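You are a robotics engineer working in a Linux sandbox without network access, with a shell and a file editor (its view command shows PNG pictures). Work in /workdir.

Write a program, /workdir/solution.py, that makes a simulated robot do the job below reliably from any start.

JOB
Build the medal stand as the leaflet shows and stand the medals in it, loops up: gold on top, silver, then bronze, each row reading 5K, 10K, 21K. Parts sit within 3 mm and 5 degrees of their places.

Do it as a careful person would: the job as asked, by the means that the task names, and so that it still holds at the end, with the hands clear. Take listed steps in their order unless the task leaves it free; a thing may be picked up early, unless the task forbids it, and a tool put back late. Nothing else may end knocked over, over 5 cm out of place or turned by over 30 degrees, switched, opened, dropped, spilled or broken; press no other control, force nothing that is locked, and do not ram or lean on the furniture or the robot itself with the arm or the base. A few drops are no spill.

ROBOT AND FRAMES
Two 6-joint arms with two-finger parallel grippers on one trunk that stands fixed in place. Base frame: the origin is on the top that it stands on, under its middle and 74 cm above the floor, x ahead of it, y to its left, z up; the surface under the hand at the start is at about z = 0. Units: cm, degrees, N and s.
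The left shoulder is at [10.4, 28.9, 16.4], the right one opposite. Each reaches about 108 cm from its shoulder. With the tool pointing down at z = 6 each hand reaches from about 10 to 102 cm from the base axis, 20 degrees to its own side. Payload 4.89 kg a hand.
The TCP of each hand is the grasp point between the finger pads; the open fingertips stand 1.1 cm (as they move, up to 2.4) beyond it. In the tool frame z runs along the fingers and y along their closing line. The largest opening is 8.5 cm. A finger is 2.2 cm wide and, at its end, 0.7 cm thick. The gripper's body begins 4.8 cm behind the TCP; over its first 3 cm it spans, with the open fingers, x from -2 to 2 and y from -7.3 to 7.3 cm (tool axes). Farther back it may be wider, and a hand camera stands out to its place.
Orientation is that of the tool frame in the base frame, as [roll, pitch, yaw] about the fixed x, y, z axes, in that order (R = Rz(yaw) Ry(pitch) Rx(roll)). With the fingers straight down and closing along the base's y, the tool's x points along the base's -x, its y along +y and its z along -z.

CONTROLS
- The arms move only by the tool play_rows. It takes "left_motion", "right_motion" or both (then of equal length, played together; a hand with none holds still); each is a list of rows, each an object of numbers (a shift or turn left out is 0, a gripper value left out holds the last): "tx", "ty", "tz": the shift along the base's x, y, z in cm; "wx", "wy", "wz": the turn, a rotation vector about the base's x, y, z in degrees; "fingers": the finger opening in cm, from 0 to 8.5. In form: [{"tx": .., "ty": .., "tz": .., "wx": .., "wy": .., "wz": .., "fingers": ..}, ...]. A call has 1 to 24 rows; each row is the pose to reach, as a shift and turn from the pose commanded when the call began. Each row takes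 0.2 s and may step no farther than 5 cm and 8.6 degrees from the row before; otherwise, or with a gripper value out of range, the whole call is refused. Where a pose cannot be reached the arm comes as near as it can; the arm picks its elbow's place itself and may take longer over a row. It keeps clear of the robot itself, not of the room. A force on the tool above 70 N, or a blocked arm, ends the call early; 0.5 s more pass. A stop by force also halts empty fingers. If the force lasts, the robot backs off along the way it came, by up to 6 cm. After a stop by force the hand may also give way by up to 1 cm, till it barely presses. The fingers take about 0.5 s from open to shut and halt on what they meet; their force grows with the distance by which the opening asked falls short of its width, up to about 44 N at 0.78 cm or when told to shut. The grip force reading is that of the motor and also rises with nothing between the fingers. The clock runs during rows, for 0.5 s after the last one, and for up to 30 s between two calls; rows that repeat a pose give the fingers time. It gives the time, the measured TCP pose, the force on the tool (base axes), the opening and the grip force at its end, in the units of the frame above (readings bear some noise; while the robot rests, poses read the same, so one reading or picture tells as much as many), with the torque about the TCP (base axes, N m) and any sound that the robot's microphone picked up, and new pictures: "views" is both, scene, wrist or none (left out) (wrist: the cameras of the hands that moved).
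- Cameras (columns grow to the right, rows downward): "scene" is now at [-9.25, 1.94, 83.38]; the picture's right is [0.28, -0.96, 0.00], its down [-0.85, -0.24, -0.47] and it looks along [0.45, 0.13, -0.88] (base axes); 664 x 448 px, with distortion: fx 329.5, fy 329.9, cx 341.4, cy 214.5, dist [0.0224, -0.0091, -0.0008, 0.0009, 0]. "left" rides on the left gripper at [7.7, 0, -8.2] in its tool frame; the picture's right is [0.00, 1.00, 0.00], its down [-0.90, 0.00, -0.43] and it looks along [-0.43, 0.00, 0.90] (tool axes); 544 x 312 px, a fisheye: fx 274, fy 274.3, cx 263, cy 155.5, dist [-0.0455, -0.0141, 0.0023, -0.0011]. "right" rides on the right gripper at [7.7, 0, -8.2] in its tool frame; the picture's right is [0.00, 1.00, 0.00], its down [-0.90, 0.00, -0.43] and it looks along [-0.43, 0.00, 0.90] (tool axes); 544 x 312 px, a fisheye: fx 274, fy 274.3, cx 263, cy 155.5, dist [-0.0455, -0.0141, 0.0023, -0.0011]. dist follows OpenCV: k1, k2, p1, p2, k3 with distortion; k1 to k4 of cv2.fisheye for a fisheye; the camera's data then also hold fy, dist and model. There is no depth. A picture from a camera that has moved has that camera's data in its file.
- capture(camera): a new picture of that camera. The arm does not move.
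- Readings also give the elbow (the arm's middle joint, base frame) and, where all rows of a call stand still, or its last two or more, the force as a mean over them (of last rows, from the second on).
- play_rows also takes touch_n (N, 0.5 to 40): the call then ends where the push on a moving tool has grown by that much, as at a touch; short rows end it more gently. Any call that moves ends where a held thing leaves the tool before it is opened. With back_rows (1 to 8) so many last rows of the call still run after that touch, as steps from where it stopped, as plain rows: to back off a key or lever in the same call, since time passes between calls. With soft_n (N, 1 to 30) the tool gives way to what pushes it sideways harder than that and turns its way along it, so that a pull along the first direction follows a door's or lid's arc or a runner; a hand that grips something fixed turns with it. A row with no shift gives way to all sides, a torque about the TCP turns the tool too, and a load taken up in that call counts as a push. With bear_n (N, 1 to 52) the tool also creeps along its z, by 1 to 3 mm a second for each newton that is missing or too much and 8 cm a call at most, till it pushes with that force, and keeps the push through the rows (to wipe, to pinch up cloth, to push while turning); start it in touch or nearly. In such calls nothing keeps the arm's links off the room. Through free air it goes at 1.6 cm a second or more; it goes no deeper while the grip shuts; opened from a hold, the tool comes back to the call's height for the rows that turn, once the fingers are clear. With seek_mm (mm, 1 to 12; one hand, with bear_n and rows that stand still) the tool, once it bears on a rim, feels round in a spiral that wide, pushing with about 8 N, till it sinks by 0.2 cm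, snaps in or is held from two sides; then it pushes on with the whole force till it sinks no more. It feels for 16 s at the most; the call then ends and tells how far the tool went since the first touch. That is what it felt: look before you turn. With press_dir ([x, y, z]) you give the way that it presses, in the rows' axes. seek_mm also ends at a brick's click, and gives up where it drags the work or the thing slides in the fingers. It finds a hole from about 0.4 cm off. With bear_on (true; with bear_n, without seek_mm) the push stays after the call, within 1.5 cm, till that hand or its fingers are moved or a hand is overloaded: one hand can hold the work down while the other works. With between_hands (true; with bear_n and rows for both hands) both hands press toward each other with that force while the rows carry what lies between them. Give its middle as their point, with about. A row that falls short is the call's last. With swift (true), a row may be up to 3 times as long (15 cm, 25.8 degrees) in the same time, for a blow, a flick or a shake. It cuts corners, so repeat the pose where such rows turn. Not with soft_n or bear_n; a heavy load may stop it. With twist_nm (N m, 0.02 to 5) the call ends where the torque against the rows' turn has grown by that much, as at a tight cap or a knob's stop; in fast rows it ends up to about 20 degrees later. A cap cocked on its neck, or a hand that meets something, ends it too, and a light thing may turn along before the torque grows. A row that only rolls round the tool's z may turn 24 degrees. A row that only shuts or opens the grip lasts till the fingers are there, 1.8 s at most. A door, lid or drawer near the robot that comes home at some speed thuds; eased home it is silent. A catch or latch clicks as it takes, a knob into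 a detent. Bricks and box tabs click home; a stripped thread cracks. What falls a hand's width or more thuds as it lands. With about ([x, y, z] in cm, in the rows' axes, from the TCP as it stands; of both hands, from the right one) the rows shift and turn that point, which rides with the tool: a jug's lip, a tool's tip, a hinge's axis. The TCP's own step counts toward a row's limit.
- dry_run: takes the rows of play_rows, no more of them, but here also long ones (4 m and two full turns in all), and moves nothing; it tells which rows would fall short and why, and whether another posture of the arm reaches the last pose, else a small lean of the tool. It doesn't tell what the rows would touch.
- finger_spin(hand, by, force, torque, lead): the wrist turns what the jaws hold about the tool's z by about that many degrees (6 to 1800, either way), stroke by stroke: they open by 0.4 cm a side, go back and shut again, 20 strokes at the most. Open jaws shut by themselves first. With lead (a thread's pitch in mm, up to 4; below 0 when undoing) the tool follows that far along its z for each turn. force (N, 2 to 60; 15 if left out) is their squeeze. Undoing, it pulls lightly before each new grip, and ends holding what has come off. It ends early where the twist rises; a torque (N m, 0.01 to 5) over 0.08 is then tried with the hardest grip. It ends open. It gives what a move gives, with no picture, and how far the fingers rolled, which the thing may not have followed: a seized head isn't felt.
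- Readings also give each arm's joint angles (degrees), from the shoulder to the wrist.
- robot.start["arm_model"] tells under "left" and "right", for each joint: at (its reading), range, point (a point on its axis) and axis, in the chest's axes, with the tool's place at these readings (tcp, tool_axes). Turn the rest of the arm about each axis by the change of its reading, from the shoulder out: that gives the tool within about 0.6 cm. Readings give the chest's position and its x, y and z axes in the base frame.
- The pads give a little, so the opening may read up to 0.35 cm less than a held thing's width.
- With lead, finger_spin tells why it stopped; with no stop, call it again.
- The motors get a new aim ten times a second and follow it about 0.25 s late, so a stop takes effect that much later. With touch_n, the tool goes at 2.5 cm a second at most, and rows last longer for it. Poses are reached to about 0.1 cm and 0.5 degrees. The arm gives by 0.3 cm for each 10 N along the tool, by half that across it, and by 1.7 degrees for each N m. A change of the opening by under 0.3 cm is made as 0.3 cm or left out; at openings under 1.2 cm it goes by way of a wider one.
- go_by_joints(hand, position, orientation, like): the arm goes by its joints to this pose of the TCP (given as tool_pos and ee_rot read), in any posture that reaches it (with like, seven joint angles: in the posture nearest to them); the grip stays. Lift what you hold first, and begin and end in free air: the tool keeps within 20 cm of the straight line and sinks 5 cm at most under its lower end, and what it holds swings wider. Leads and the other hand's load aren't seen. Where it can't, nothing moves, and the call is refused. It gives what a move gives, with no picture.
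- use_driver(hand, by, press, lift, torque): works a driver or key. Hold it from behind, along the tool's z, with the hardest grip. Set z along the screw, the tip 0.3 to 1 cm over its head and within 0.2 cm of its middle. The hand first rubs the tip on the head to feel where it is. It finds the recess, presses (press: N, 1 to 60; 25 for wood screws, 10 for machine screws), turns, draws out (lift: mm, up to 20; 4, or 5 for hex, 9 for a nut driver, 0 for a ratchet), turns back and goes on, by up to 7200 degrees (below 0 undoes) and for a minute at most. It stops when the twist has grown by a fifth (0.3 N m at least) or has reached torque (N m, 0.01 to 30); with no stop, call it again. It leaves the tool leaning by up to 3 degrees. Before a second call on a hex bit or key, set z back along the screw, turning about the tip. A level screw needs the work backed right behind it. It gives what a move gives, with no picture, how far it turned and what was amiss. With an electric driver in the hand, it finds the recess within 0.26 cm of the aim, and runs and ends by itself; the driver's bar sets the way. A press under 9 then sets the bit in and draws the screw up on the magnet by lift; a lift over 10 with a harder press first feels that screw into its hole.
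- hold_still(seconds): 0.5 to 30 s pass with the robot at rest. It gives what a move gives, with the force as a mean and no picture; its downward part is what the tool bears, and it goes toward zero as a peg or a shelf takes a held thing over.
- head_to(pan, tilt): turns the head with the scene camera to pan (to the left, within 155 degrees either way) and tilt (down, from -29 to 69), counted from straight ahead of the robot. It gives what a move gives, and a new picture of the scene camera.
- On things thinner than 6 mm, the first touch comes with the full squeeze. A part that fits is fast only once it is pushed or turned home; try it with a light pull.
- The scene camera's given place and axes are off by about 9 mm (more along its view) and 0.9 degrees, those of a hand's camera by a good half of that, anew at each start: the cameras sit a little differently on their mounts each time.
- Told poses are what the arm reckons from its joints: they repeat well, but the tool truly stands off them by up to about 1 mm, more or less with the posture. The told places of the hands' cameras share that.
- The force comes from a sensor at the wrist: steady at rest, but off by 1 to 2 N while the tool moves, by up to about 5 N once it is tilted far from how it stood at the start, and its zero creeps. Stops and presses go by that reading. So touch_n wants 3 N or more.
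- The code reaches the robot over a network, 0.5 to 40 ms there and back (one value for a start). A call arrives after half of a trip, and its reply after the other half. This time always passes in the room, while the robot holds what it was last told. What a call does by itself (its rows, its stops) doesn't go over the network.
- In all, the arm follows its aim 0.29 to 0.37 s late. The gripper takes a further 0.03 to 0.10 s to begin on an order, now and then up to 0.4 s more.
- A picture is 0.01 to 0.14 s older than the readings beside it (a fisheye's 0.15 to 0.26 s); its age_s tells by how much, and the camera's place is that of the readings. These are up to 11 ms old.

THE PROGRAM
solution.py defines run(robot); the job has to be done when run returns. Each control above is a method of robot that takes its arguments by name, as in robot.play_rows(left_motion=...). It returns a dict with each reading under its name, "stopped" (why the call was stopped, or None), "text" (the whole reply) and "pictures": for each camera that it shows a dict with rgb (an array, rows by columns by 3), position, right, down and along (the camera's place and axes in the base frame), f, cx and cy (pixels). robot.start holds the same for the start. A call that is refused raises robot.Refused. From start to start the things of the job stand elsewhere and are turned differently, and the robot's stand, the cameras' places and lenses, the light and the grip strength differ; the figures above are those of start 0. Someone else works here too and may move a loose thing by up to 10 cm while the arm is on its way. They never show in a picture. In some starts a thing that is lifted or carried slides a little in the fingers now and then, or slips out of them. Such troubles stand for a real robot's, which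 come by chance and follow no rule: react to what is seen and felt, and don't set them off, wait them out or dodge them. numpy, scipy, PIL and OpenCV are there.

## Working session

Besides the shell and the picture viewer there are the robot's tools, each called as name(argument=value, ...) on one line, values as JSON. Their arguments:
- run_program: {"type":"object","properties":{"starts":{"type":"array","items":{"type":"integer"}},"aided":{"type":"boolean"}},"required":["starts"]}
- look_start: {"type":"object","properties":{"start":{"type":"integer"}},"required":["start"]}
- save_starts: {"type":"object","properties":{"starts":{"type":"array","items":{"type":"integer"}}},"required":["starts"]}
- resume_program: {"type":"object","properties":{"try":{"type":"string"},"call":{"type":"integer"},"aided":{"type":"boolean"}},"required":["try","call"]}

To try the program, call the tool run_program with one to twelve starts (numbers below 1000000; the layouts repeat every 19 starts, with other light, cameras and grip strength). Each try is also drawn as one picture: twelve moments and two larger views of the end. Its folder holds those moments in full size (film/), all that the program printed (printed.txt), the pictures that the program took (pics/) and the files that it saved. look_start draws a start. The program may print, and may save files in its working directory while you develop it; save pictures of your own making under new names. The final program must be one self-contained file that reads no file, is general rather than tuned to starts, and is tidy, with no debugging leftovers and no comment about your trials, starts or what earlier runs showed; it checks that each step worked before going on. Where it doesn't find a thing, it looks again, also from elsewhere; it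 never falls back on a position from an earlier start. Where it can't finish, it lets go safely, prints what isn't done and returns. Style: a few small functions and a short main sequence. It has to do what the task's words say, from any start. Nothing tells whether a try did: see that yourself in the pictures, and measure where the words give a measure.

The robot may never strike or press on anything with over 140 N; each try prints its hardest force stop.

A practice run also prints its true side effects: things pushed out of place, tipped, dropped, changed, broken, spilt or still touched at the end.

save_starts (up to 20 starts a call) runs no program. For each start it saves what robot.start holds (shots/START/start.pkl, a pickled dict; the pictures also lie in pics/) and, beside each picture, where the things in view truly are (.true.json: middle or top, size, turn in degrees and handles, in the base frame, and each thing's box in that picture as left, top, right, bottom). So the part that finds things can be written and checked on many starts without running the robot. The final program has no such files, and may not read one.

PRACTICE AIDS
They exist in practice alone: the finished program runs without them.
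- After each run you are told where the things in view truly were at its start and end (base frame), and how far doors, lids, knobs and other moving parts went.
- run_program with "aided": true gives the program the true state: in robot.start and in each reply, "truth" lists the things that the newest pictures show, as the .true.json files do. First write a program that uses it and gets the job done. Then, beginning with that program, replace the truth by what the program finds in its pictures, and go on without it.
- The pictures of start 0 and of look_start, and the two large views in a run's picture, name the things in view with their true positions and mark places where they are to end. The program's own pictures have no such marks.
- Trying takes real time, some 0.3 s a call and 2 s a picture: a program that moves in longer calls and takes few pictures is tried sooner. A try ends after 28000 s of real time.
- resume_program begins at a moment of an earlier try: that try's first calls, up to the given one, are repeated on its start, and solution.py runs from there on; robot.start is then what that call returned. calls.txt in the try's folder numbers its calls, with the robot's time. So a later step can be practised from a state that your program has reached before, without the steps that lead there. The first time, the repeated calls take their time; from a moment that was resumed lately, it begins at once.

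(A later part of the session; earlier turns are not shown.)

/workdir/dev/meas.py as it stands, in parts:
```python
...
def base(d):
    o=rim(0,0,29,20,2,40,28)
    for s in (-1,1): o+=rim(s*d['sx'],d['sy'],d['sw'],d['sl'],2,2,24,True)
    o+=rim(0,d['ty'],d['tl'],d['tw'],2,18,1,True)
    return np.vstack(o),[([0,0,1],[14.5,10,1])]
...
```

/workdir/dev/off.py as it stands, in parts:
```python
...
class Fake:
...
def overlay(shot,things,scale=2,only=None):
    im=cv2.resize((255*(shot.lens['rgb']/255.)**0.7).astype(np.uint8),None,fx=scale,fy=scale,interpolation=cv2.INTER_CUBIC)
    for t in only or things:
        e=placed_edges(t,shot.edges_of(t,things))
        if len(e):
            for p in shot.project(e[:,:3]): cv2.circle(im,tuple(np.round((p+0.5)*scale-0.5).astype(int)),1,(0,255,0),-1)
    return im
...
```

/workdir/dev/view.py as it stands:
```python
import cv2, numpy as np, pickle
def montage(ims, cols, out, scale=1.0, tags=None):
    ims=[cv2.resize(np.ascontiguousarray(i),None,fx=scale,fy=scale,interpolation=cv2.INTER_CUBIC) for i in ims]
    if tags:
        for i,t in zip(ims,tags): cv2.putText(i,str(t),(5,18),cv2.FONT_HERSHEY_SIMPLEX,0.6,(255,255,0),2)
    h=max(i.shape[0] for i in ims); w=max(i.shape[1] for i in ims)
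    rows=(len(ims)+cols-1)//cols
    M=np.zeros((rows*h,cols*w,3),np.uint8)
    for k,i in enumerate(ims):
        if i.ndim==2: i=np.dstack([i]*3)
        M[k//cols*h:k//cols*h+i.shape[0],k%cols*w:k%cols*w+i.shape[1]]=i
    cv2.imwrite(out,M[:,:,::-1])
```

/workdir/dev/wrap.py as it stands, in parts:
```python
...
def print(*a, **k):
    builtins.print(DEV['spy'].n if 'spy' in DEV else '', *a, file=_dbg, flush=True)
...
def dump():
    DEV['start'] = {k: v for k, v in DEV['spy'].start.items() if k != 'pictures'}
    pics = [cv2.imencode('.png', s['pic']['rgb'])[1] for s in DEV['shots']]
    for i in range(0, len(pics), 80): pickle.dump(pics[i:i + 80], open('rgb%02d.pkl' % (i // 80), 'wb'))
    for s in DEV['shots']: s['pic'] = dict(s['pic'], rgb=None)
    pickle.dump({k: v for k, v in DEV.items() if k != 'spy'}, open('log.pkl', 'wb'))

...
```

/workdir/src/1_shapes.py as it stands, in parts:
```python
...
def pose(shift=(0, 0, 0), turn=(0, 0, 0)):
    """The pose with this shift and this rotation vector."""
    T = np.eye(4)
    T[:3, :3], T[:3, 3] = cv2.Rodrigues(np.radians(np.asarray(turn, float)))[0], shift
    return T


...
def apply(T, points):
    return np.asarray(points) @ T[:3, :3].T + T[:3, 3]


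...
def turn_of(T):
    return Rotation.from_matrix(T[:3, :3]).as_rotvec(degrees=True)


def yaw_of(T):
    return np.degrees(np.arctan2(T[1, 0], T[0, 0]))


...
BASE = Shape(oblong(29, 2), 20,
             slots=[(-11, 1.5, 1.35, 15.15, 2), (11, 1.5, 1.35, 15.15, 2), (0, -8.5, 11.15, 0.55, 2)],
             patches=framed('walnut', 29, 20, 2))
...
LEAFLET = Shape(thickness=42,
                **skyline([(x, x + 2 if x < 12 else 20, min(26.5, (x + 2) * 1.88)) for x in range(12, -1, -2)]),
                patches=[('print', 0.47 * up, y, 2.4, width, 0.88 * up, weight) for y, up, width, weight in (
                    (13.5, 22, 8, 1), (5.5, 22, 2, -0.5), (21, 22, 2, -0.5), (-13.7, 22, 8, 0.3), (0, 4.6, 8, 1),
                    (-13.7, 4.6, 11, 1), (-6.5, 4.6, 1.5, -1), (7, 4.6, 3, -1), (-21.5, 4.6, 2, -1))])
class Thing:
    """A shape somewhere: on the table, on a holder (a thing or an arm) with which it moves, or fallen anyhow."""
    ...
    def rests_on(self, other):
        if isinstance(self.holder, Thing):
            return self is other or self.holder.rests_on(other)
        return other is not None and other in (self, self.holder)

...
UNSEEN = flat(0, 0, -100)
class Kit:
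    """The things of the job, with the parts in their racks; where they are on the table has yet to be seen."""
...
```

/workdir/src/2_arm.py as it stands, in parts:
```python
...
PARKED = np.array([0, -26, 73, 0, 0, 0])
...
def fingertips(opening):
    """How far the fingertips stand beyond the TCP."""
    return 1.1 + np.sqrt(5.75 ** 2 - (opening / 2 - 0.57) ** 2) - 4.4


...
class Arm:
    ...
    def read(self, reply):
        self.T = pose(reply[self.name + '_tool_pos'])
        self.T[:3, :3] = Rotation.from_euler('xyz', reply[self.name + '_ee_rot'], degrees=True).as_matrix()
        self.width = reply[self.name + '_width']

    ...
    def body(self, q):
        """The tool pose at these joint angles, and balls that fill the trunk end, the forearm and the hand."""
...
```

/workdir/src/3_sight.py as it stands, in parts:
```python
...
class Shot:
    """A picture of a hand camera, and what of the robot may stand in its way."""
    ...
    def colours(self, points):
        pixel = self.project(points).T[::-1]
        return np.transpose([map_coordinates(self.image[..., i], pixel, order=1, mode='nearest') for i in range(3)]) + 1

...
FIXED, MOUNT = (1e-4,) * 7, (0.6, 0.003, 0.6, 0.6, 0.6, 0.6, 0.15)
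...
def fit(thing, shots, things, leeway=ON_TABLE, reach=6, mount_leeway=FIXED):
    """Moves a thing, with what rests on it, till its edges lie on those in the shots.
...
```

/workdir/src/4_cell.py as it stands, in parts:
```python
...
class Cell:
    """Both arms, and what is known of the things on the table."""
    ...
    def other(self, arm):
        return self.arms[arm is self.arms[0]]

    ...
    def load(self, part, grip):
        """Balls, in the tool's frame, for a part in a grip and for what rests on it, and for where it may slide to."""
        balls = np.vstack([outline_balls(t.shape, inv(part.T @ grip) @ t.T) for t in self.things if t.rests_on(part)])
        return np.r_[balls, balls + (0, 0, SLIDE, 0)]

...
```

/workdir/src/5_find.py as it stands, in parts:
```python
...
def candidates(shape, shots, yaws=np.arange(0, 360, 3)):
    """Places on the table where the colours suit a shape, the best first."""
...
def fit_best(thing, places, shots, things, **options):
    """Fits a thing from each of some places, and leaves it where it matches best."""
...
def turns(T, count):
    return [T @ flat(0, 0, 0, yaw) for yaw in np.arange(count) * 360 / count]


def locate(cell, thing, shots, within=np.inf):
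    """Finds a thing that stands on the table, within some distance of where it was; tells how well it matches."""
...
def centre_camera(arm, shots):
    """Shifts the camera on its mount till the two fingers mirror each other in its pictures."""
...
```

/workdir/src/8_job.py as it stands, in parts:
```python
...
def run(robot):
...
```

```bash
cd /workdir; cat src/1_shapes.py src/2_arm.py
```

```text
"""Builds the medal stand as its leaflet shows and stands the medals in it.

Things are found by colour in the hand cameras' pictures and measured by fitting their edges.
Units are cm and degrees; poses are 4 x 4 matrices in the base frame.
"""
import collections
import contextlib
import functools
import itertools

import cv2
import numpy as np
from numpy.linalg import inv, norm
from scipy.ndimage import map_coordinates
from scipy.optimize import linear_sum_assignment
from scipy.spatial.transform import Rotation

X, Y, Z = np.eye(3)
RANDOM = np.random.default_rng(0)


class Trouble(Exception):
    """A step did not work."""


class Astray(Trouble):
    """Something is not where it was thought to be."""


class Slipped(Trouble):
    """A part has left the fingers."""


# ---------------------------------------------------------------- poses

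def pose(shift=(0, 0, 0), turn=(0, 0, 0)):
    """The pose with this shift and this rotation vector."""
    T = np.eye(4)
    T[:3, :3], T[:3, 3] = cv2.Rodrigues(np.radians(np.asarray(turn, float)))[0], shift
    return T


def flat(x, y, z=0.0, yaw=0.0):
    return pose((x, y, z), yaw * Z)


def raised(T, height):
    return pose(height * Z) @ T


def apply(T, points):
    return np.asarray(points) @ T[:3, :3].T + T[:3, 3]


def apply_each(poses, points):
    return points @ poses[:, :3, :3].transpose(0, 2, 1) + poses[:, None, :3, 3]


def turn_of(T):
    return Rotation.from_matrix(T[:3, :3]).as_rotvec(degrees=True)


def yaw_of(T):
    return np.degrees(np.arctan2(T[1, 0], T[0, 0]))


def line(A, B, step=3.5, angle=7.5):
    """Evenly spaced poses from A (left out) to B."""
    shift, turn = B[:3, 3] - A[:3, 3], turn_of(inv(A) @ B)
    count = max(1, int(np.ceil(max(norm(shift) / step, norm(turn) / angle))))
    return [pose(shift * t) @ A @ pose(turn=turn * t) for t in np.arange(1, count + 1) / count]


DOWN = pose(turn=180 * Y)


# ---------------------------------------------------------------- the kit

def edge_points(a, b, face, other_face, spacing, is_slot=False):
    """Points along an edge: place, direction, both faces' normals (as long as the face is wide), slot flag."""
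    count = max(1, int(norm(b - a) / spacing))
    return [[*(a + (b - a) * (i + 0.5) / count), *((b - a) / norm(b - a)), *face, *other_face, is_slot]
            for i in range(count)]


class Shape:
    """An outline in x and z (anticlockwise) drawn out along y, with slots (x, y, length, width, z) in its top.

    Boxes (x0, x1, z1) from the foot up stand for its bulk. Patches (colour, x, y, length, width, z, weight) tell how it
    looks from above. Holds (x, z, angle) are fingertip places on its faces, pinches (x, z, angle, width) on its rim.
    """

    def __init__(self, outline, thickness, boxes=None, slots=(), patches=(), colour=None, holds=(), pinches=()):
        corners = np.array([(x, 0, z) for x, z in outline], float)
        self.corners, self.thickness, self.patches, self.colour = corners, thickness, patches, colour
        self.holds, self.pinches = holds, pinches
        self.length, self.height = np.ptp(corners[:, 0]), corners[:, 2].max()
        boxes = boxes or [(corners[:, 0].min(), corners[:, 0].max(), self.height)]
        self.boxes = [(flat((x0 + x1) / 2, 0, z1 / 2), np.array([x1 - x0, thickness, z1]) / 2) for x0, x1, z1 in boxes]
        edges, half, spacing = [], Y * thickness / 2, min(0.5, thickness / 2)
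        for before, a, b in zip(np.roll(corners, 1, 0), corners, np.roll(corners, -1, 0)):
            wall, last_wall = np.cross(Y, b - a), np.cross(Y, a - before)
            for s in (-1, 1):
                edges += edge_points(a + s * half, b + s * half, 2 * s * Y, wall / norm(wall) * thickness, spacing)
            if np.cross(wall, last_wall)[1] > 0.45 * norm(wall) * norm(last_wall):
                edges += edge_points(a - half, a + half, wall, last_wall, spacing)
        for (x, y, length, width, z), s in itertools.product(slots, (-1, 1)):
            middle, along, across = np.array([x, y, z]), X * length / 2, Y * width / 2
            edges += edge_points(middle + s * across - along, middle + s * across + along, Z, -0.01 * s * Y, 0.5, True)
            edges += edge_points(middle + s * along - across, middle + s * along + across, Z, -0.01 * s * X, 0.25, True)
        self.edges = np.array(edges)


def oblong(length, height):
    return [(-length / 2, 0), (length / 2, 0), (length / 2, height), (-length / 2, height)]


def skyline(steps):
    """The outline and the boxes of a row of blocks (x0, x1, height), given from right to left."""
    top = [corner for x0, x1, z in steps for corner in ((x1, z), (x0, z))]
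    return dict(outline=[(steps[-1][0], 0), (steps[0][1], 0)] + top, boxes=steps)


def framed(colour, length, width, z, x=0, y=0):
    """Patches for an oblong of a colour that has other colours round it."""
    return [(colour, x, y, length, width, z, 1), (colour, x, y, length + 3, width + 3, z, -0.9)]


def arc(x, z, radius, angles):
    return [(x + radius * np.cos(a), z + radius * np.sin(a)) for a in np.radians(angles)]


def medal(right_half, top, pinches):
    """A medal from the right half of its outline, bottom to top, with its loop."""
    right_half = list(right_half) + [(1, top), (1, top + 0.7)]
    right_half = [p for p, q in zip(right_half, [(0, -1)] + right_half) if norm(np.subtract(p, q)) > 0.05]
    holds = [(0, top - 1.9, 0)] + [(*arc(0, top / 2, 1.3, [90 - angle])[0], angle)
                                   for angle in (0, -70, 70, -125, 125, 180)]
    pinches = [(0, top / 2, angle, width) for angle, width in pinches] + [(0, top / 2 + 0.35, 90, top + 0.7)]
    return Shape(right_half + [(-x, z) for x, z in right_half[::-1]], 0.4, holds=holds, pinches=pinches)


BASE = Shape(oblong(29, 2), 20,
             slots=[(-11, 1.5, 1.35, 15.15, 2), (11, 1.5, 1.35, 15.15, 2), (0, -8.5, 11.15, 0.55, 2)],
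             patches=framed('walnut', 29, 20, 2))
SIDE = Shape(thickness=1.2, colour='teak', holds=[(2.5, 5.2, 0), (4, 6.5, 0), (5, 2.5, 90), (0, 2.5, 180)],
             pinches=[(0, 3.2, 90, 6.4), (-5, 1.7, 90, 3.4)], **skyline([
    block for x, z in ((5, 10.1), (0, 7.1), (-5, 4.1))
    for block in ((x + 1.375, x + 2.5, z), (x - 1.375, x + 1.375, z - 0.7), (x - 2.5, x - 1.375, z))]))
RAIL = Shape([(-13, 0), (-11.675, 0), (-11.675, 0.7), (-10.325, 0.7), (-10.325, 0), (10.325, 0), (10.325, 0.7),
              (11.675, 0.7), (11.675, 0), (13, 0), (13, 2.8), (-13, 2.8)], 2.6,
             slots=[(x, 0, 4.85, 0.55, 2.8) for x in (-6.4, 0, 6.4)], patches=framed('oak', 26, 2.6, 2.8), colour='oak',
             holds=[(x, z, angle) for z, angle in ((1, 0), (1.8, 180)) for x in (0, -3.2, 3.2)],
             pinches=[(x, 1.4, 90, 2.8) for x in (-3.2, 3.2, -7, 7)])
PLATE = Shape(oblong(11, 3.4), 0.4, colour='green',
              holds=[(x, 1.7, angle) for angle in (0, 180) for x in (0, -2.5, 2.5)],
              pinches=[(x, 1.7, 90, 3.4) for x in (-2.5, 2.5, -4, 4, 0)])
MEDALS = {'5K': medal(arc(0, 2.5, 2.5, np.linspace(-84, 66.4, 13)), 4.98, [(angle, 5) for angle in range(-30, 31, 15)]),
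          '10K': medal([(1.4, 0), (2.8, 2.425), (1.4, 4.85)], 4.85, [(-30, 4.85), (30, 4.85), (0, 5.6)]),
          '21K': medal(arc(1.5, 0.8, 0.8, [-90, -68, -45, -22, 0]) + arc(1.5, 3.8, 0.8, [0, 22, 45, 68, 90]),
                       4.6, [(0, 4.6)])}
SIDE_RACK = Shape(oblong(17, 2), 9.8, slots=[(0, y, 15.2, 1.4, 2) for y in (-2.5, 2.5)],
                  patches=framed('grey', 17, 9.8, 2) + [
                      patch for x, y in itertools.product((0, 2.5, 5), (-2.5, 2.5))
                      for patch in framed('teak', 15 - 2 * x, 1.2, 4.2 + 1.2 * x, x, y)])
ROWS, COLUMNS = (-2.5, 2.5, 7.5), (-6.4, 0, 6.4)
MEDAL_RACK = Shape(thickness=20, **skyline([
    (8.7, 10, 0.6), (6.3, 8.7, 2.13), (3.7, 6.3, 0.6), (1.3, 3.7, 2.13), (-1.3, 1.3, 0.6), (-3.7, -1.3, 2.13),
    (-6.3, -3.7, 0.6), (-8.7, -6.3, 1.8), (-10, -8.7, 0.6)]),
    slots=[(-7.5, 0, 0.6, 11.2, 1.8)] + [(x, y, 0.6, 4.85, 2.13) for x in ROWS for y in COLUMNS],
    patches=framed('grey', 20, 20, 2))
LEAFLET = Shape(thickness=42,
                **skyline([(x, x + 2 if x < 12 else 20, min(26.5, (x + 2) * 1.88)) for x in range(12, -1, -2)]),
                patches=[('print', 0.47 * up, y, 2.4, width, 0.88 * up, weight) for y, up, width, weight in (
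                    (13.5, 22, 8, 1), (5.5, 22, 2, -0.5), (21, 22, 2, -0.5), (-13.7, 22, 8, 0.3), (0, 4.6, 8, 1),
                    (-13.7, 4.6, 11, 1), (-6.5, 4.6, 1.5, -1), (7, 4.6, 3, -1), (-21.5, 4.6, 2, -1))])


class Thing:
    """A shape somewhere: on the table, on a holder (a thing or an arm) with which it moves, or fallen anyhow."""

    def __init__(self, name, shape, place, holder=None):
        self.name, self.shape, self.place, self.holder = name, shape, place, holder
        self.fallen = self.waits = False
        self.home = holder and Seat(holder, place, holder.shape.height - place[2, 3])

    @property
    def T(self):
        return self.holder.T @ self.place if self.holder else self.place

    def put(self, T, holder):
        self.place, self.holder = inv(holder.T) @ T if holder else T, holder

    def lose(self):
        self.place, self.holder, self.fallen = self.T, None, True

    @property
    def root(self):
        return self.holder.root if isinstance(self.holder, Thing) else self

    @property
    def middle(self):
        return apply(self.T, self.shape.height / 2 * Z)

    def rests_on(self, other):
        if isinstance(self.holder, Thing):
            return self is other or self.holder.rests_on(other)
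        return other is not None and other in (self, self.holder)

    def boxes(self, margin=0.0):
        T = self.T
        return [(T @ middle, half + margin) for middle, half in self.shape.boxes]


class Seat:
    """A place for a part on a holder (or on the table), how deep it goes in there, and the ways round that will do."""

    def __init__(self, holder, place, depth=0.0, yaws=(0, 180)):
        self.holder, self.place, self.depth, self.yaws = holder, place, depth, yaws

    def at(self, yaw):
        return (self.holder.T if self.holder else np.eye(4)) @ self.place @ flat(0, 0, 0, yaw)


UNSEEN = flat(0, 0, -100)


class Kit:
    """The things of the job, with the parts in their racks; where they are on the table has yet to be seen."""

    def __init__(self):
        self.base = Thing('base', BASE, UNSEEN)
        self.rails = [Thing('rail', RAIL, UNSEEN) for _ in range(3)]
        self.side_rack, self.medal_rack = Thing('side rack', SIDE_RACK, UNSEEN), Thing('medal rack', MEDAL_RACK, UNSEEN)
        self.sides = [Thing('side', SIDE, flat(0, y, 1), self.side_rack) for y in (2.5, -2.5)]
        self.plate = Thing('title plate', PLATE, flat(-7.5, 0, 0.6, -90), self.medal_rack)
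        self.medals = [Thing('medal', MEDALS['5K'], flat(x, y, 0.6, -90), self.medal_rack)
                       for x in ROWS for y in COLUMNS]
        self.all = [self.base, self.side_rack, self.medal_rack, self.plate, *self.rails, *self.sides, *self.medals]


# ---------------------------------------------------------------- the arms

UPPER_ARM, FOREARM, SIDEWAYS, WRIST, TOOL = 42.5, 39.2, 13.4, 10.0, 24.2
JOINT_LOW, JOINT_HIGH = np.array([-165, -85, 14, -80, -70, -171]), np.array([165, 100, 157, 80, 70, 171])
CAMERA = pose((7.7, 0, -8.2), -25.5 * Y) @ flat(0, 0, 0, 90)
PARKED = np.array([0, -26, 73, 0, 0, 0])
HAND_BALLS = np.array([(0, s * y, z, r) for s in (-1, 1)
                       for y, z, r in ((3.3, -2.7, 0.8), (4.6, -4.6, 0.8), (5.7, -6.4, 0.9), (1.6, -5, 2))]
                      + [(0, 0, -8.7, 3.8), (0, 0, -13, 3.8), (0, 0, -18, 4), (0, 0, -28, 4.2),
                         (5, 0, -10, 1.5), (8.2, 0, -9, 2.5)])
MAST_BALLS = np.array([(0, 0, 2, 5)] + [(x, 0, 10, 3) for x in (-6, -2, 1, 4)]
                      + [(-1 - z / 9, 0, 11 + z, 2.6) for z in range(3, 66, 4)] + [(-9, 0, 83, 9)])
NOTHING = np.zeros((0, 4))


def balls_along(a, b, radius, count):
    return np.c_[np.linspace(a, b, count), np.full(count, radius)]


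def moved_balls(T, balls):
    return np.c_[apply(T, balls[:, :3]), balls[:, 3]]


def ball_gap(these, those):
    return (norm(these[:, None, :3] - those[None, :, :3], axis=2) - these[:, 3:] - those[:, 3]).min()


def box_gap(balls, boxes):
    """The least distance between any of the balls and any of the boxes."""
    if not boxes:
        return np.inf
    T, half = map(np.array, zip(*boxes))
    local = (balls[None, :, :3] - T[:, None, :3, 3]) @ T[:, :3, :3]
    return (norm(np.maximum(np.abs(local) - half[:, None], 0), axis=2) - balls[:, 3]).min()


def fingertips(opening):
    """How far the fingertips stand beyond the TCP."""
    return 1.1 + np.sqrt(5.75 ** 2 - (opening / 2 - 0.57) ** 2) - 4.4


def finger_balls(opening):
    """Balls, in the tool's frame, that fill the fingers at this opening."""
    spots = [(x, 0.35, 0.35) for x in (-0.75, 0, 0.75)] + [(0, 4.8, 1.5)]
    spots += [(x, back, 0.6) for x in (-0.5, 0.5) for back in (1.3, 2.2, 3.1)]
    return np.array([(x, s * (opening / 2 + r), fingertips(opening) - back, r)
                     for x, back, r in spots for s in (-1, 1)])


def link_balls(opening):
    """Balls for the corners of the fingers' links, which swing out as the hand opens."""
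    spots = ((0.8, opening / 2 + 2.2, 4.8), (0.5, opening / 4 + 4.3, 6.8))
    return np.array([(a * x, b * y, fingertips(opening) - back, 0.9)
                     for x, y, back in spots for a in (-1, 1) for b in (-1, 1)])


class Arm:
    """One arm: its readings, its kinematics and its moves.

    Its mount tells how the hand camera sits off its told place, its skew how far the wrist leans off its reading.
    """

    def __init__(self, robot, name):
        self.robot, self.name, self.inward = robot, name, 1 if name == 'right' else -1
        self.foot = np.add(robot.start['arm_model'][name]['point'][0], robot.start['chest position'])
        self.mount, self.skew, self.gripped, self.parked = np.eye(4), 0, 0, NOTHING
        self.read(robot.start)

    def read(self, reply):
        self.T = pose(reply[self.name + '_tool_pos'])
        self.T[:3, :3] = Rotation.from_euler('xyz', reply[self.name + '_ee_rot'], degrees=True).as_matrix()
        self.width = reply[self.name + '_width']

    def joints(self, T):
        """Heading, lean, elbow and the three wrist angles for a tool pose; not a number where there are none."""
        reach = T[:3, 3] - TOOL * T[:3, 2] - self.foot
        with np.errstate(invalid='ignore'):
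            heading = np.arctan2(reach[1], reach[0]) - self.inward * np.arcsin(SIDEWAYS / norm(reach[:2]))
            out, left = np.cos(heading) * X + np.sin(heading) * Y, np.cos(heading) * Y - np.sin(heading) * X
            link = np.cross(T[:3, 2], left)
            link /= norm(link)
            r, h = (reach - WRIST * link) @ out, reach[2] - WRIST * link[2]
            elbow = np.arccos((r * r + h * h - UPPER_ARM ** 2 - FOREARM ** 2) / (2 * UPPER_ARM * FOREARM))
        lean = np.arctan2(r, h) - np.arctan2(FOREARM * np.sin(elbow), UPPER_ARM + FOREARM * np.cos(elbow))
        return np.degrees([heading, lean, elbow, np.arctan2(link[2], link @ out), np.arcsin(T[:3, 2] @ left),
                           np.arctan2(-T[:3, 1] @ link, -T[:3, 0] @ link)])

    def body(self, q):
        """The tool pose at these joint angles, and balls that fill the trunk end, the forearm and the hand."""
        swing = flat(*self.foot, q[0])
        inward = self.inward * swing[:3, 1]
        shoulder, bulge = self.foot + 13.8 * inward, self.foot + 13.3 * inward - 1.5 * Z
        elbow = shoulder + UPPER_ARM * (swing @ pose(turn=q[1] * Y))[:3, 2]
        wrist = elbow - 13.1 * inward + FOREARM * (swing @ pose(turn=(q[1] + q[2]) * Y))[:3, 2]
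        link = swing @ pose(turn=-q[3] * Y)
        T = link @ pose(turn=q[4] * X) @ pose(turn=q[5] * Z) @ DOWN
        knuckle = wrist + 12.7 * inward + WRIST * link[:3, 0]
        T[:3, 3] = knuckle + TOOL * T[:3, 2]
        near = np.r_[balls_along(self.foot - 13 * Z, self.foot, 6.5, 4),
                     balls_along(self.foot, self.foot + 15.8 * inward, 6, 5),
                     balls_along(bulge - swing[:3, 0], bulge + swing[:3, 0], 7.4, 2),
                     balls_along(shoulder, elbow, 5.2, 11), balls_along(elbow, elbow - 13.1 * inward, 6, 3)]
        fore = np.r_[balls_along(elbow - 13.1 * inward, wrist, 4.2, 9),
                     balls_along(wrist, wrist + 12.7 * inward, 4.2, 3)]
        return T, near, fore, np.r_[balls_along(knuckle - 15 * link[:3, 0], knuckle, 4.2, 4),
                                    moved_balls(T, HAND_BALLS)]

    def balls(self):
        return np.vstack(self.body(self.joints(self.T))[1:])

    def finger_boxes(self):
        """Boxes round the pads and their links, as they stand now."""
        tip, y = fingertips(self.width), self.width / 2
        parts = ((1.1, y + 0.6, 0.6, tip - 1.9, 1.9), (1.5, y + 1.7, 1.7, tip - 5, 1.4), (2, 0, 7.3, tip - 9, 3))
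        return [(self.T @ flat(0, s * middle, z), np.array([half_x, half_y, half_z]) + 0.08)
                for half_x, middle, half_y, z, half_z in parts for s in (-1, 1)]

    def rows(self, poses):
        """The poses as shifts and turns from where the tool is."""
        rows, last = [], np.zeros(3)
        for T in poses:
            turn = turn_of(T @ inv(self.T))
            last = min(turn, turn * (1 - 360 / max(norm(turn), 1e-9)), key=lambda w: norm(w - last))
            rows.append(dict(zip(('tx', 'ty', 'tz', 'wx', 'wy', 'wz'), map(float, [*(T - self.T)[:3, 3], *last]))))
        return rows

    def can_play(self, poses):
        return 'short' not in self.robot.dry_run(**{self.name + '_motion': self.rows(poses)})['text']

    def play(self, poses, fingers=None, **options):
        """Moves through closely spaced poses; tells why it stopped early, if it did."""
        while poses:
            poses = line(self.T, poses[0], 4.8, 8.3) + poses[1:]
            rows, poses = self.rows(poses[:20]), poses[20:]
            if fingers is not None:
                rows = [dict(row, fingers=fingers) for row in rows]
            reply = self.robot.play_rows(**{self.name + '_motion': rows}, **options)
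            self.read(reply)
            if self.width < self.gripped - 0.3 or self.gripped and 'left the tool' in (reply['stopped'] or ''):
                raise Slipped('it slipped out of the fingers')
            if reply['stopped']:
                return reply['stopped']

    def move(self, T, fingers=None, step=3.5, rest=2, **options):
        """Moves straight to a pose and rests there for some rows."""
        return self.play(line(self.T, T, step) + [T] * rest, fingers, **options)

    def draw_in(self):
        """Lifts the hand above anything that may be on the table, then brings it in front of its shoulder."""
        top = raised(self.T, max(0, 42 - self.T[2, 3]))
        goal = flat(*(self.foot + 42 * X - top[:3, 3])[:2]) @ top
        self.play(line(self.T, top) + line(top, goal) + [goal], 1.2)
```

save_starts(starts=[1049,1050,1051,1052,1053,1054,1055,1056,1057,1058,1059,1060])

```text
shots/1049: start.pkl, pics/000_scene.true.json, pics/000_right.true.json, pics/000_left.true.json
shots/1050: start.pkl, pics/000_scene.true.json, pics/000_right.true.json, pics/000_left.true.json
shots/1051: start.pkl, pics/000_scene.true.json, pics/000_right.true.json, pics/000_left.true.json
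shots/1052: start.pkl, pics/000_scene.true.json, pics/000_right.true.json, pics/000_left.true.json
shots/1053: start.pkl, pics/000_scene.true.json, pics/000_right.true.json, pics/000_left.true.json
shots/1054: start.pkl, pics/000_scene.true.json, pics/000_right.true.json, pics/000_left.true.json
shots/1055: start.pkl, pics/000_scene.true.json, pics/000_right.true.json, pics/000_left.true.json
shots/1056: start.pkl, pics/000_scene.true.json, pics/000_right.true.json, pics/000_left.true.json
shots/1057: start.pkl, pics/000_scene.true.json, pics/000_right.true.json, pics/000_left.true.json
shots/1058: start.pkl, pics/000_scene.true.json, pics/000_right.true.json, pics/000_left.true.json
shots/1059: start.pkl, pics/000_scene.true.json, pics/000_right.true.json, pics/000_left.true.json
shots/1060: start.pkl, pics/000_scene.true.json, pics/000_right.true.json, pics/000_left.true.json
```

```bash
cd /workdir; cat > dev/raw.py <<'EOF'
exec(open('/workdir/dev/off.py').read())
import json
def cam_T(p):
    T=pose(p['position']); T[:3,:3]=Rotation.from_matrix(np.array([p[k] for k in('right','down','along')]).T).as_matrix(); return T
def load_raw(run,upto=9999):
    st=int(run.split('start')[1]); start=pickle.load(open(f'/workdir/shots/{st}/start.pkl','rb'))
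    cell=Cell(Fake(start)); A={a.name:a for a in cell.arms}
    on={n:inv(A[n].T)@cam_T(start['pictures'][n]) for n in A}
    shots=[]
    for f in sorted(glob.glob(run+'/pics/*.png')):
        n,name=os.path.basename(f)[:-4].split('_'); n=int(n)
        if n==0 or n>upto: continue
        p=json.load(open(f[:-3]+'json')); p['rgb']=cv2.imread(f)[...,::-1].copy()
        arm=A[name]; o=cell.other(arm)
        arm.T,arm.width=cam_T(p)@inv(on[name]),1.2
        o.T=o.body(PARKED-(o.inward*90,0,0,0,0,0))[0]
        sh=Shot(p,arm,o); sh.n=n; shots.append(sh)
    return cell,shots
EOF
cat > dev/t73.py <<'EOF'
exec(open('/workdir/dev/raw.py').read())
cell,shots=load_raw('/workdir/runs/031_start1054',210)
print(len(shots))
ims=[]
for r in range(3):
    kit=Kit(); allS=[]
    for h in range(2):
        S=shots[r*14+h*7:][:7]; arm=S[0].arm; cell.things=[kit.base]
        place=next(candidates(BASE,S[:4])); centre_camera(arm,S)
        m=fit_best(kit.base,turns(place,2),S,cell.things,reach=20,mount_leeway=MOUNT)
        print(r,arm.name,round(m,2),kit.base.T[:3,3],yaw_of(kit.base.T),arm.mount[:3,3],turn_of(arm.mount),arm.skew); allS+=S
    cell.things=[kit.base]+[Thing('leaflet',LEAFLET,T) for T in itertools.islice(candidates(LEAFLET,allS,np.arange(-60,61,3)),1)]
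    for thing in [kit.side_rack,kit.medal_rack]+kit.rails:
        cell.things+=[t for t in kit.all if t.rests_on(thing)]
        locate(cell,thing,allS); print('   ',yaw_of(thing.T))
    if r==0: cv2.imwrite('/tmp/o.png',np.vstack([np.hstack([overlay(s,cell.things,1) for s in allS[i:i+3]]) for i in (1,4,7,10)])[...,::-1])
EOF
python3 dev/t73.py; python3 -c "
import json
for t in json.load(open('/workdir/shots/1054/pics/000_scene.true.json')): print(t)
" | cut -c1-200 | head -30; sed -n 1,80p src/4_cell.py
```

```text
42
0 right 0.54 [23.328 -6.726  0.001] -7.071065513895133 [ 0.531 -1.146  0.767] [-3.242  0.246  1.19 ] 1.7657917648999568
0 left 0.99 [22.842 -6.215 -0.   ] -5.630827107279997 [ 0.026  0.04  -0.35 ] [-0.047 -0.663  0.207] -0.051141744804299116
 locate side rack 0.41 [24.5 18.7]
    40.055434695930266
 locate medal rack 0.62 [ 27.4 -30.4]
    -4.082036679306971
 locate rail 0.58 [39.9 32.4]
    2.9754326171270264
 locate rail 0.38 [34.5 49. ]
    12.656184528235945
 locate rail 0.37 [37.2 38.8]
    177.26629801087446
1 right 0.54 [23.28  -6.699  0.003] -7.0338358901278974 [ 0.575 -0.813  0.741] [-2.601  0.121  1.177] 1.6494634186342274
1 left 0.99 [22.822 -6.255  0.003] -5.688796502027238 [ 0.021  0.019 -0.352] [-0.078 -0.662  0.284] 0.007838932118438433
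 locate side rack 0.44 [24.7 18.4]
    37.27485074625712
 locate medal rack 0.64 [ 27.3 -30.6]
    -4.13586068633112
 locate rail 0.66 [39.9 32.4]
    2.9416373713837536
 locate rail 0.6 [32.3 48.5]
    12.714696100036461
 locate rail 0.45 [36.9 38.7]
    177.3228948443617
2 right 0.97 [22.796 -6.288 -0.   ] -5.803074336717607 [0.539 0.206 0.751] [-0.474  0.155 -0.068] 0.2100508547208253
2 left 0.94 [22.828 -6.231  0.002] -5.709724215112394 [ 0.049  0.019 -0.337] [-0.089 -0.7    0.288] 4.43152481026251e-05
 locate side rack 0.86 [24.  19.4]
    37.41845096632979
 locate medal rack 0.8 [ 27.3 -30.6]
    -3.96926267307008
 locate rail 0.92 [35.3 38.8]
    177.43275690776954
 locate rail 0.9 [40.  32.4]
    2.908555989474668
 locate rail 0.87 [32.4 48.5]
    12.628015937314995
time_s
things


# ---------------------------------------------------------------- getting about

SLIDE = 1.5
DETOURS = [(height, None) for height in (0, 22, 28, 36, 46, 57)] + list(itertools.product((28, 57), (50, 20, -10, -40)))


def outline_balls(shape, T):
    """Balls along the rim of a shape at a pose."""
    radius = max(shape.thickness * 0.7, 0.8)
    return moved_balls(T, np.vstack([balls_along(a, b, radius, 1 + int(norm(b - a) / 1.5))
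                                     for a, b in zip(shape.corners, np.roll(shape.corners, 1, 0))]))


def thinned(poses, count):
    return [poses[i] for i in np.unique(np.linspace(0, len(poses) - 1, count).round().astype(int))]


def sweep(a, b):
    """Closely spaced joint angles from a to b."""
    change = np.abs(b - a)
    return np.linspace(a, b, 2 + int(max(change[0] + change[3:].sum(), 2 * change[:3].max()) / 7))


def best_first(options):
    return [option[1:] for option in sorted(options, key=lambda option: -option[0])]


def around(point, distance, height, bearings):
    return [point + (distance * np.cos(a), distance * np.sin(a), height) for a in np.radians(bearings)]


class Cell:
    """Both arms, and what is known of the things on the table."""

    def __init__(self, robot):
        self.robot, self.things, self.walls = robot, [], np.array([78.0, 69.0])
        self.arms, self.active, self.failures = (Arm(robot, 'left'), Arm(robot, 'right')), None, collections.Counter()

    def other(self, arm):
        return self.arms[arm is self.arms[0]]

    def held(self, arm):
        return next((t for t in self.things if t.holder is arm), None)

    def doubt(self, part, arm):
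        """A random mark against a way by an arm that has failed with this part, so that another is tried."""
        return min(self.failures[part, arm], 2) * RANDOM.random()

    def shoot(self, arm):
        return Shot(self.robot.capture(camera=arm.name)['pictures'][arm.name], arm, self.other(arm))

    def boxes(self, *but):
        """The boxes of all things but these and what rests on them."""
        return [box for t in self.things if not any(t.rests_on(other) for other in but) for box in t.boxes()]

    def load(self, part, grip):
        """Balls, in the tool's frame, for a part in a grip and for what rests on it, and for where it may slide to."""
        balls = np.vstack([outline_balls(t.shape, inv(part.T @ grip) @ t.T) for t in self.things if t.rests_on(part)])
        return np.r_[balls, balls + (0, 0, SLIDE, 0)]

    def clearance(self, arm, joints, load=NOTHING, partner=None, part=None, low=False):
        """The least room that the arm and its load have at any of these joint angles.

        The partner is parked unless given. A load that is low, at its seat, may be near the other things.
        """
        joints = np.reshape(joints, (-1, 6))
        if not ((joints >= JOINT_LOW) & (joints <= JOINT_HIGH)).all():
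            return -np.inf
        partner = np.r_[self.other(arm).parked if partner is None else partner, MAST_BALLS]
        room, links, hands, loads = (joints[:, 2].min() - JOINT_LOW[2] - 3) / 10, [], [], []
        for q in joints:
            T, near, fore, hand = arm.body(q)
            links, hands, loads = links + [near[4:], fore], hands + [hand], loads + [moved_balls(T, load)]
            room = min(room, ball_gap(np.r_[hand, loads[-1]], near) - 1 + 0.7 * low,
                       ball_gap(np.r_[hand, loads[-1]], partner) + 0.5)
        balls, boxes = np.vstack(links + hands + ([] if low else loads)), self.boxes(part, arm)
        return min(room, ball_gap(balls, partner) - 1, box_gap(balls, boxes) + 1, box_gap(np.vstack(links), boxes),
                   (balls[:, 2] - balls[:, 3]).min(), (self.walls - balls[:, :2] - balls[:, 3:]).min())
```

```bash
cd /workdir; cat > dev/t74.py <<'EOF'
exec(open('/workdir/dev/raw.py').read())
cell,shots=load_raw('/workdir/runs/031_start1054',210)
for r in range(3):
    S=shots[r*14:][:7]; arm=S[0].arm; arm.mount=np.eye(4); arm.skew=0
    base=Thing('base',BASE,UNSEEN); cell.things=[base]
    place=next(candidates(BASE,S[:4])); centre_camera(arm,S); print('cand',place[:2,3],yaw_of(place),arm.mount[:3,3]); m0=arm.mount
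    for p in turns(place,2):
        arm.mount,arm.skew=m0,0; base.place=p
        if r==0 and abs(yaw_of(p))<90: cv2.imwrite('/tmp/o.png',np.vstack([np.hstack([overlay(s,cell.things,1) for s in S[i:i+3]]) for i in (1,4)])[...,::-1])
        for k in range(3):
            m=fit(base,S,cell.things,reach=20,mount_leeway=MOUNT)
            print(r,k,round(m,2),base.T[:3,3],round(yaw_of(base.T),1),arm.mount[:3,3],turn_of(arm.mount),round(arm.skew,2))
EOF
python3 dev/t74.py; ls runs | tr '\n' ' '; nproc
```

```text
cand [23.8 -6.6] 174.0 [ 0.   -1.16  0.  ]
0 0 0.38 [23.273 -6.647  0.   ] 173.1 [ 0.563 -1.12   0.758] [-3.141  0.164  0.919] 1.55
0 1 0.46 [23.378 -6.784 -0.006] 172.7 [ 0.522 -1.114  0.766] [-3.189  0.264  1.369] 1.9
0 2 0.46 [23.392 -6.806 -0.013] 172.6 [ 0.509 -1.112  0.767] [-3.194  0.288  1.43 ] 1.95
0 0 0.54 [23.328 -6.726  0.001] -7.1 [ 0.531 -1.146  0.767] [-3.242  0.246  1.19 ] 1.77
0 1 0.57 [23.394 -6.817 -0.006] -7.3 [ 0.514 -1.142  0.766] [-3.281  0.29   1.452] 1.98
0 2 0.57 [23.4   -6.828 -0.013] -7.4 [ 0.505 -1.14   0.766] [-3.28   0.305  1.485] 2.0
cand [23.8 -6.6] 174.0 [0.   0.22 0.  ]
1 0 0.67 [22.783 -6.256  0.004] 174.2 [0.553 0.221 0.791] [-0.427  0.104 -0.101] 0.14
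1 1 0.67 [22.785 -6.259  0.004] 174.2 [0.552 0.222 0.791] [-0.428  0.106 -0.091] 0.15
1 2 0.67 [22.785 -6.262  0.004] 174.2 [0.55  0.222 0.79 ] [-0.429  0.111 -0.088] 0.16
1 0 0.98 [22.788 -6.244 -0.   ] -5.8 [0.563 0.224 0.774] [-0.43   0.094 -0.083] 0.16
1 1 0.98 [22.79  -6.248 -0.005] -5.8 [0.562 0.225 0.778] [-0.431  0.095 -0.073] 0.17
1 2 0.98 [22.791 -6.249 -0.009] -5.8 [0.566 0.225 0.783] [-0.432  0.089 -0.069] 0.17
cand [23.8 -6.6] 174.0 [0.   0.22 0.  ]
2 0 0.7 [22.752 -6.267  0.004] 174.3 [0.532 0.222 0.781] [-0.407  0.153 -0.197] 0.1
2 1 0.7 [22.753 -6.268  0.003] 174.3 [0.531 0.222 0.783] [-0.408  0.155 -0.191] 0.1
2 2 0.7 [22.753 -6.27   0.003] 174.3 [0.53  0.223 0.782] [-0.408  0.158 -0.186] 0.11
2 0 0.97 [22.758 -6.249  0.004] -5.7 [0.537 0.223 0.757] [-0.413  0.153 -0.185] 0.11
2 1 0.97 [22.758 -6.25   0.004] -5.7 [0.537 0.223 0.758] [-0.413  0.152 -0.183] 0.11
2 2 0.97 [22.759 -6.251  0.003] -5.7 [0.538 0.224 0.76 ] [-0.414  0.151 -0.18 ] 0.11
002_start1 003_start15 004_start2 005_start2 006_start1 006_start3 007_start3 008_start0 008_start10 008_start11 008_start2 008_start4 008_start5 008_start6 008_start7 008_start8 008_start9 009_start0 009_start10 009_start2 009_start4 009_start6 009_start7 009_start8 009_start9 010_start0 010_start1 010_start11 010_start12 010_start13 010_start14 010_start15 010_start16 010_start17 010_start5 011_start0 011_start1 011_start15 011_start5 012_start1 013_start1 013_start15 013_start17 013_start18 013_start3 013_start5 013_start8 013_start9 014_start0 014_start13 014_start15 014_start3 014_start8 015_start20 015_start21 015_start23 015_start24 015_start25 015_start26 015_start27 015_start34 016_start26 017_start10 017_start11 017_start12 017_start13 017_start14 017_start16 018_start19 018_start22 018_start28 018_start29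 018_start30 018_start36 019_start30 020_start2 020_start28 020_start29 020_start30 020_start36 020_start7 021_start3 021_start36 021_start4 021_start5 021_start6 021_start8 021_start9 022_start1007 022_start1008 022_start1009 022_start1010 022_start1011 022_start1012 022_start1013 022_start1014 022_start1015 022_start1016 022_start1017 022_start1018 028_start1008 028_start1019 028_start1020 028_start1021 028_start1022 028_start1023 028_start1024 028_start1025 028_start1026 028_start1027 028_start1028 028_start1029 029_start1023 029_start1030 029_start1031 029_start1032 029_start1033 029_start1034 029_start1035 029_start1036 029_start1037 029_start1042 029_start1043 029_start1044 030_start1031 030_start1037 030_start1038 030_start1039 030_start1040 030_start1041 030_start1045 030_start1046 030_start1047 030_start1048 031_start1049 031_start1050 031_start1051 031_start1052 031_start1053 031_start1054 031_start1055 031_start1056 031_start1057 031_start1058 031_start1059 031_start1060 2
```

View /tmp/o.png

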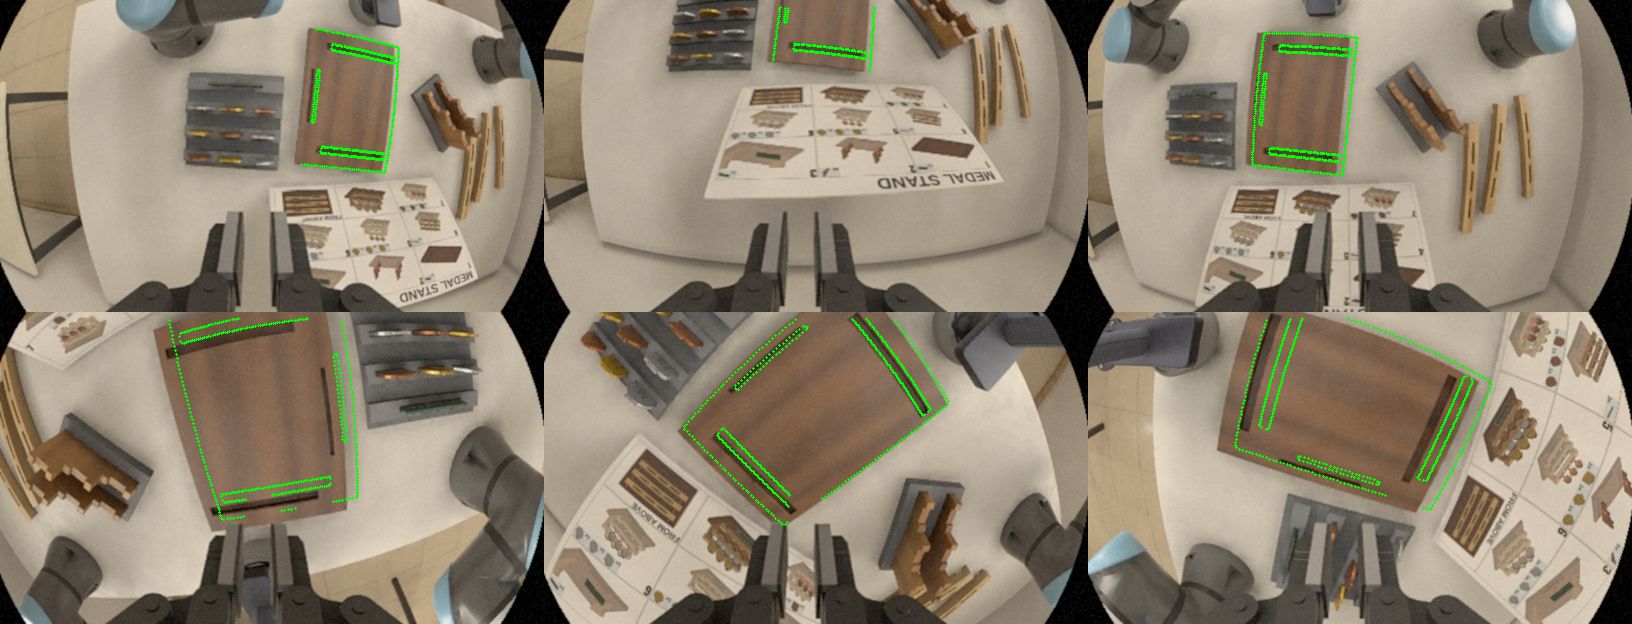

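```bash
cd /workdir; cat > dev/t75.py <<'EOF'
exec(open('/workdir/dev/raw.py').read())
seen=set(); out={}
for run in sorted(glob.glob('/workdir/runs/0[123]*_start*'))[::-1]:
    st=int(run.split('start')[1])
    if st in seen: continue
    try:
        if os.path.exists(run+'/log.pkl'): L,cell,shots=load(run)
        else: cell,shots=load_raw(run,90)
    except Exception as e: print(run,'skip',type(e).__name__); continue
    ok=True
    for name in('right','left'):
        S=[s for s in shots if s.arm.name==name][:7]
        if len(S)<7 or any(abs(s.width-1.2)>0.2 for s in S): print(run,name,len(S),[round(s.width,1) for s in S]); ok=False; continue
        out[st,name]=[dict(pic=s.lens,tool=s.tool,width=s.width,on_tool=s.on_tool,wrist_axis=s.wrist_axis,hands=s.hands,robot=s.robot) for s in S]
    if ok: seen.add(st)
print(len(out)); pickle.dump(out,open('/tmp/surv.pkl','wb'))
EOF
time python3 dev/t75.py
```

```text
/workdir/runs/022_start1018 skip FileNotFoundError
/workdir/runs/022_start1017 skip FileNotFoundError
/workdir/runs/022_start1016 skip FileNotFoundError
/workdir/runs/022_start1015 skip FileNotFoundError
/workdir/runs/022_start1014 skip FileNotFoundError
/workdir/runs/022_start1013 skip FileNotFoundError
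/workdir/runs/022_start1012 skip FileNotFoundError
/workdir/runs/022_start1011 skip FileNotFoundError
/workdir/runs/022_start1010 skip FileNotFoundError
/workdir/runs/022_start1009 skip FileNotFoundError
/workdir/runs/022_start1007 skip FileNotFoundError
/workdir/runs/018_start22 skip FileNotFoundError
/workdir/runs/018_start19 skip FileNotFoundError
/workdir/runs/017_start16 right 0 []
/workdir/runs/017_start16 left 0 []
/workdir/runs/017_start12 right 0 []
/workdir/runs/017_start12 left 0 []
/workdir/runs/017_start11 right 0 []
/workdir/runs/017_start11 left 0 []
/workdir/runs/017_start10 right 0 []
/workdir/runs/017_start10 left 0 []
/workdir/runs/016_start26 right 0 []
/workdir/runs/015_start34 skip FileNotFoundError
/workdir/runs/015_start27 skip FileNotFoundError
/workdir/runs/013_start1 right 0 []
/workdir/runs/013_start1 left 0 []
/workdir/runs/012_start1 right 0 []
/workdir/runs/012_start1 left 0 []
/workdir/runs/010_start12 right 0 []
/workdir/runs/010_start12 left 0 []
140
real	0m23.623s
user	0m19.400s
sys	0m3.003s
```

save_starts(starts=[1007,1009,1010,1011,1012,1013,1014,1015,1016,1017,1018,19,22,27,34])

```text
shots/1007: start.pkl, pics/000_scene.true.json, pics/000_right.true.json, pics/000_left.true.json
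shots/1009: start.pkl, pics/000_scene.true.json, pics/000_right.true.json, pics/000_left.true.json
shots/1010: start.pkl, pics/000_scene.true.json, pics/000_right.true.json, pics/000_left.true.json
shots/1011: start.pkl, pics/000_scene.true.json, pics/000_right.true.json, pics/000_left.true.json
shots/1012: start.pkl, pics/000_scene.true.json, pics/000_right.true.json, pics/000_left.true.json
shots/1013: start.pkl, pics/000_scene.true.json, pics/000_right.true.json, pics/000_left.true.json
shots/1014: start.pkl, pics/000_scene.true.json, pics/000_right.true.json, pics/000_left.true.json
shots/1015: start.pkl, pics/000_scene.true.json, pics/000_right.true.json, pics/000_left.true.json
shots/1016: start.pkl, pics/000_scene.true.json, pics/000_right.true.json, pics/000_left.true.json
shots/1017: start.pkl, pics/000_scene.true.json, pics/000_right.true.json, pics/000_left.true.json
shots/1018: start.pkl, pics/000_scene.true.json, pics/000_right.true.json, pics/000_left.true.json
shots/19: start.pkl, pics/000_scene.true.json, pics/000_right.true.json, pics/000_left.true.json
shots/22: start.pkl, pics/000_scene.true.json, pics/000_right.true.json, pics/000_left.true.json
shots/27: start.pkl, pics/000_scene.true.json, pics/000_right.true.json, pics/000_left.true.json
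shots/34: start.pkl, pics/000_scene.true.json, pics/000_right.true.json, pics/000_left.true.json
```

```bash
cd /workdir; python3 dev/t75.py | tail -1; cat > dev/surv.py <<'EOF'
exec(open('/workdir/dev/off.py').read())
D=pickle.load(open('/tmp/surv.pkl','rb'))
class A:
    def __init__(s,w): s.mount,s.skew,s.width=np.eye(4),0,w
def shots_of(key):
    arm=A(D[key][-1]['width']); S=[]
    for d in D[key]:
        s=Shot.__new__(Shot); s.__dict__.update(d); s.lens=d['pic']; s.arm=arm
        s.image=cv2.GaussianBlur(d['pic']['rgb'].astype(np.float32),(0,0),0.6); S.append(s)
    return arm,S
EOF
cat > dev/t76.py <<'EOF'
exec(open('/workdir/dev/surv.py').read())
res=[]; ims=[]
for key in D:
    arm,S=shots_of(key)
    across=np.arange(-200,201)*0.02
    pads=np.array([(1.1,y,z) for z in fingertips(arm.width)-np.arange(0.5,3.3,0.2) for y in across])
    shade=np.median([np.log(s.colours(apply(s.tool,pads)).sum(1)) for s in S],0).reshape(-1,len(across))
    row=[key]
    for R in (75,100,130):
        reach=np.arange(R); idx=np.arange(140,261)
        c=np.array([np.abs(shade[:,i+reach]-shade[:,i-reach]).mean() for i in idx]); b=c.argmin()
        second=c[np.abs(np.arange(len(c))-b)>25].min()
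        row+=[round(across[idx[b]],2),round(c[b]/second,2)]
    res.append(row+[shade])
res.sort(key=lambda r:-r[2])
for r in res[:16]: print(r[:-1])
a=np.array([r[1:-1] for r in res]); print(a[:,1::2].max(0),a[:,::2].std(0),np.abs(a[:,::2]).max(0),np.sort(np.abs(a[:,0]-a[:,4]))[-8:])
o=np.vstack([np.pad(cv2.resize(np.exp(r[-1])/3,None,fx=3,fy=4),((0,4),(0,0))) for r in res[:8]+res[-3:]])
cv2.imwrite('/tmp/o.png',np.clip(o*1.3,0,255))
EOF
python3 dev/t76.py
```

```text
162
[(9, 'left'), np.float64(-0.42), np.float32(0.95), np.float64(-0.42), np.float32(0.76), np.float64(-0.42), np.float32(0.65)]
[(1013, 'left'), np.float64(0.56), np.float32(0.93), np.float64(-1.06), np.float32(0.86), np.float64(0.54), np.float32(0.82)]
[(1054, 'right'), np.float64(1.16), np.float32(0.91), np.float64(-0.22), np.float32(0.88), np.float64(-0.22), np.float32(0.62)]
[(1007, 'left'), np.float64(-0.56), np.float32(0.83), np.float64(-0.54), np.float32(0.85), np.float64(-0.54), np.float32(0.49)]
[(6, 'left'), np.float64(0.38), np.float32(0.83), np.float64(-1.08), np.float32(0.94), np.float64(0.38), np.float32(0.7)]
[(1034, 'right'), np.float64(0.1), np.float32(0.82), np.float64(0.1), np.float32(0.57), np.float64(0.1), np.float32(0.45)]
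[(1024, 'right'), np.float64(0.32), np.float32(0.81), np.float64(0.32), np.float32(0.86), np.float64(0.32), np.float32(0.56)]
[(1047, 'left'), np.float64(-0.08), np.float32(0.78), np.float64(-0.08), np.float32(0.6), np.float64(-0.08), np.float32(0.52)]
[(1050, 'left'), np.float64(-0.74), np.float32(0.76), np.float64(-0.74), np.float32(0.78), np.float64(-0.72), np.float32(0.61)]
[(1029, 'left'), np.float64(-0.7), np.float32(0.76), np.float64(-0.68), np.float32(0.94), np.float64(-0.68), np.float32(0.54)]
[(3, 'right'), np.float64(-0.38), np.float32(0.71), np.float64(-0.36), np.float32(0.55), np.float64(-0.36), np.float32(0.36)]
[(1059, 'right'), np.float64(0.4), np.float32(0.7), np.float64(0.4), np.float32(0.75), np.float64(0.4), np.float32(0.59)]
[(1039, 'left'), np.float64(0.3), np.float32(0.7), np.float64(0.28), np.float32(0.79), np.float64(0.3), np.float32(0.75)]
[(11, 'left'), np.float64(-0.46), np.float32(0.68), np.float64(-0.46), np.float32(0.59), np.float64(-0.46), np.float32(0.54)]
[(9, 'right'), np.float64(-0.12), np.float32(0.67), np.float64(-0.12), np.float32(0.53), np.float64(-0.12), np.float32(0.39)]
[(28, 'left'), np.float64(-0.44), np.float32(0.66), np.float64(-0.44), np.float32(0.68), np.float64(-0.44), np.float32(0.59)]
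[0.95 0.94 0.82] [0.306 0.304 0.287] [1.16 1.08 0.72] [0.02 0.02 0.02 0.02 0.02 0.02 0.02 1.38][ WARN:0@2.708] global loadsave.cpp:1063 imwrite_ Unsupported depth image for selected encoder is fallbacked to CV_8U.
```

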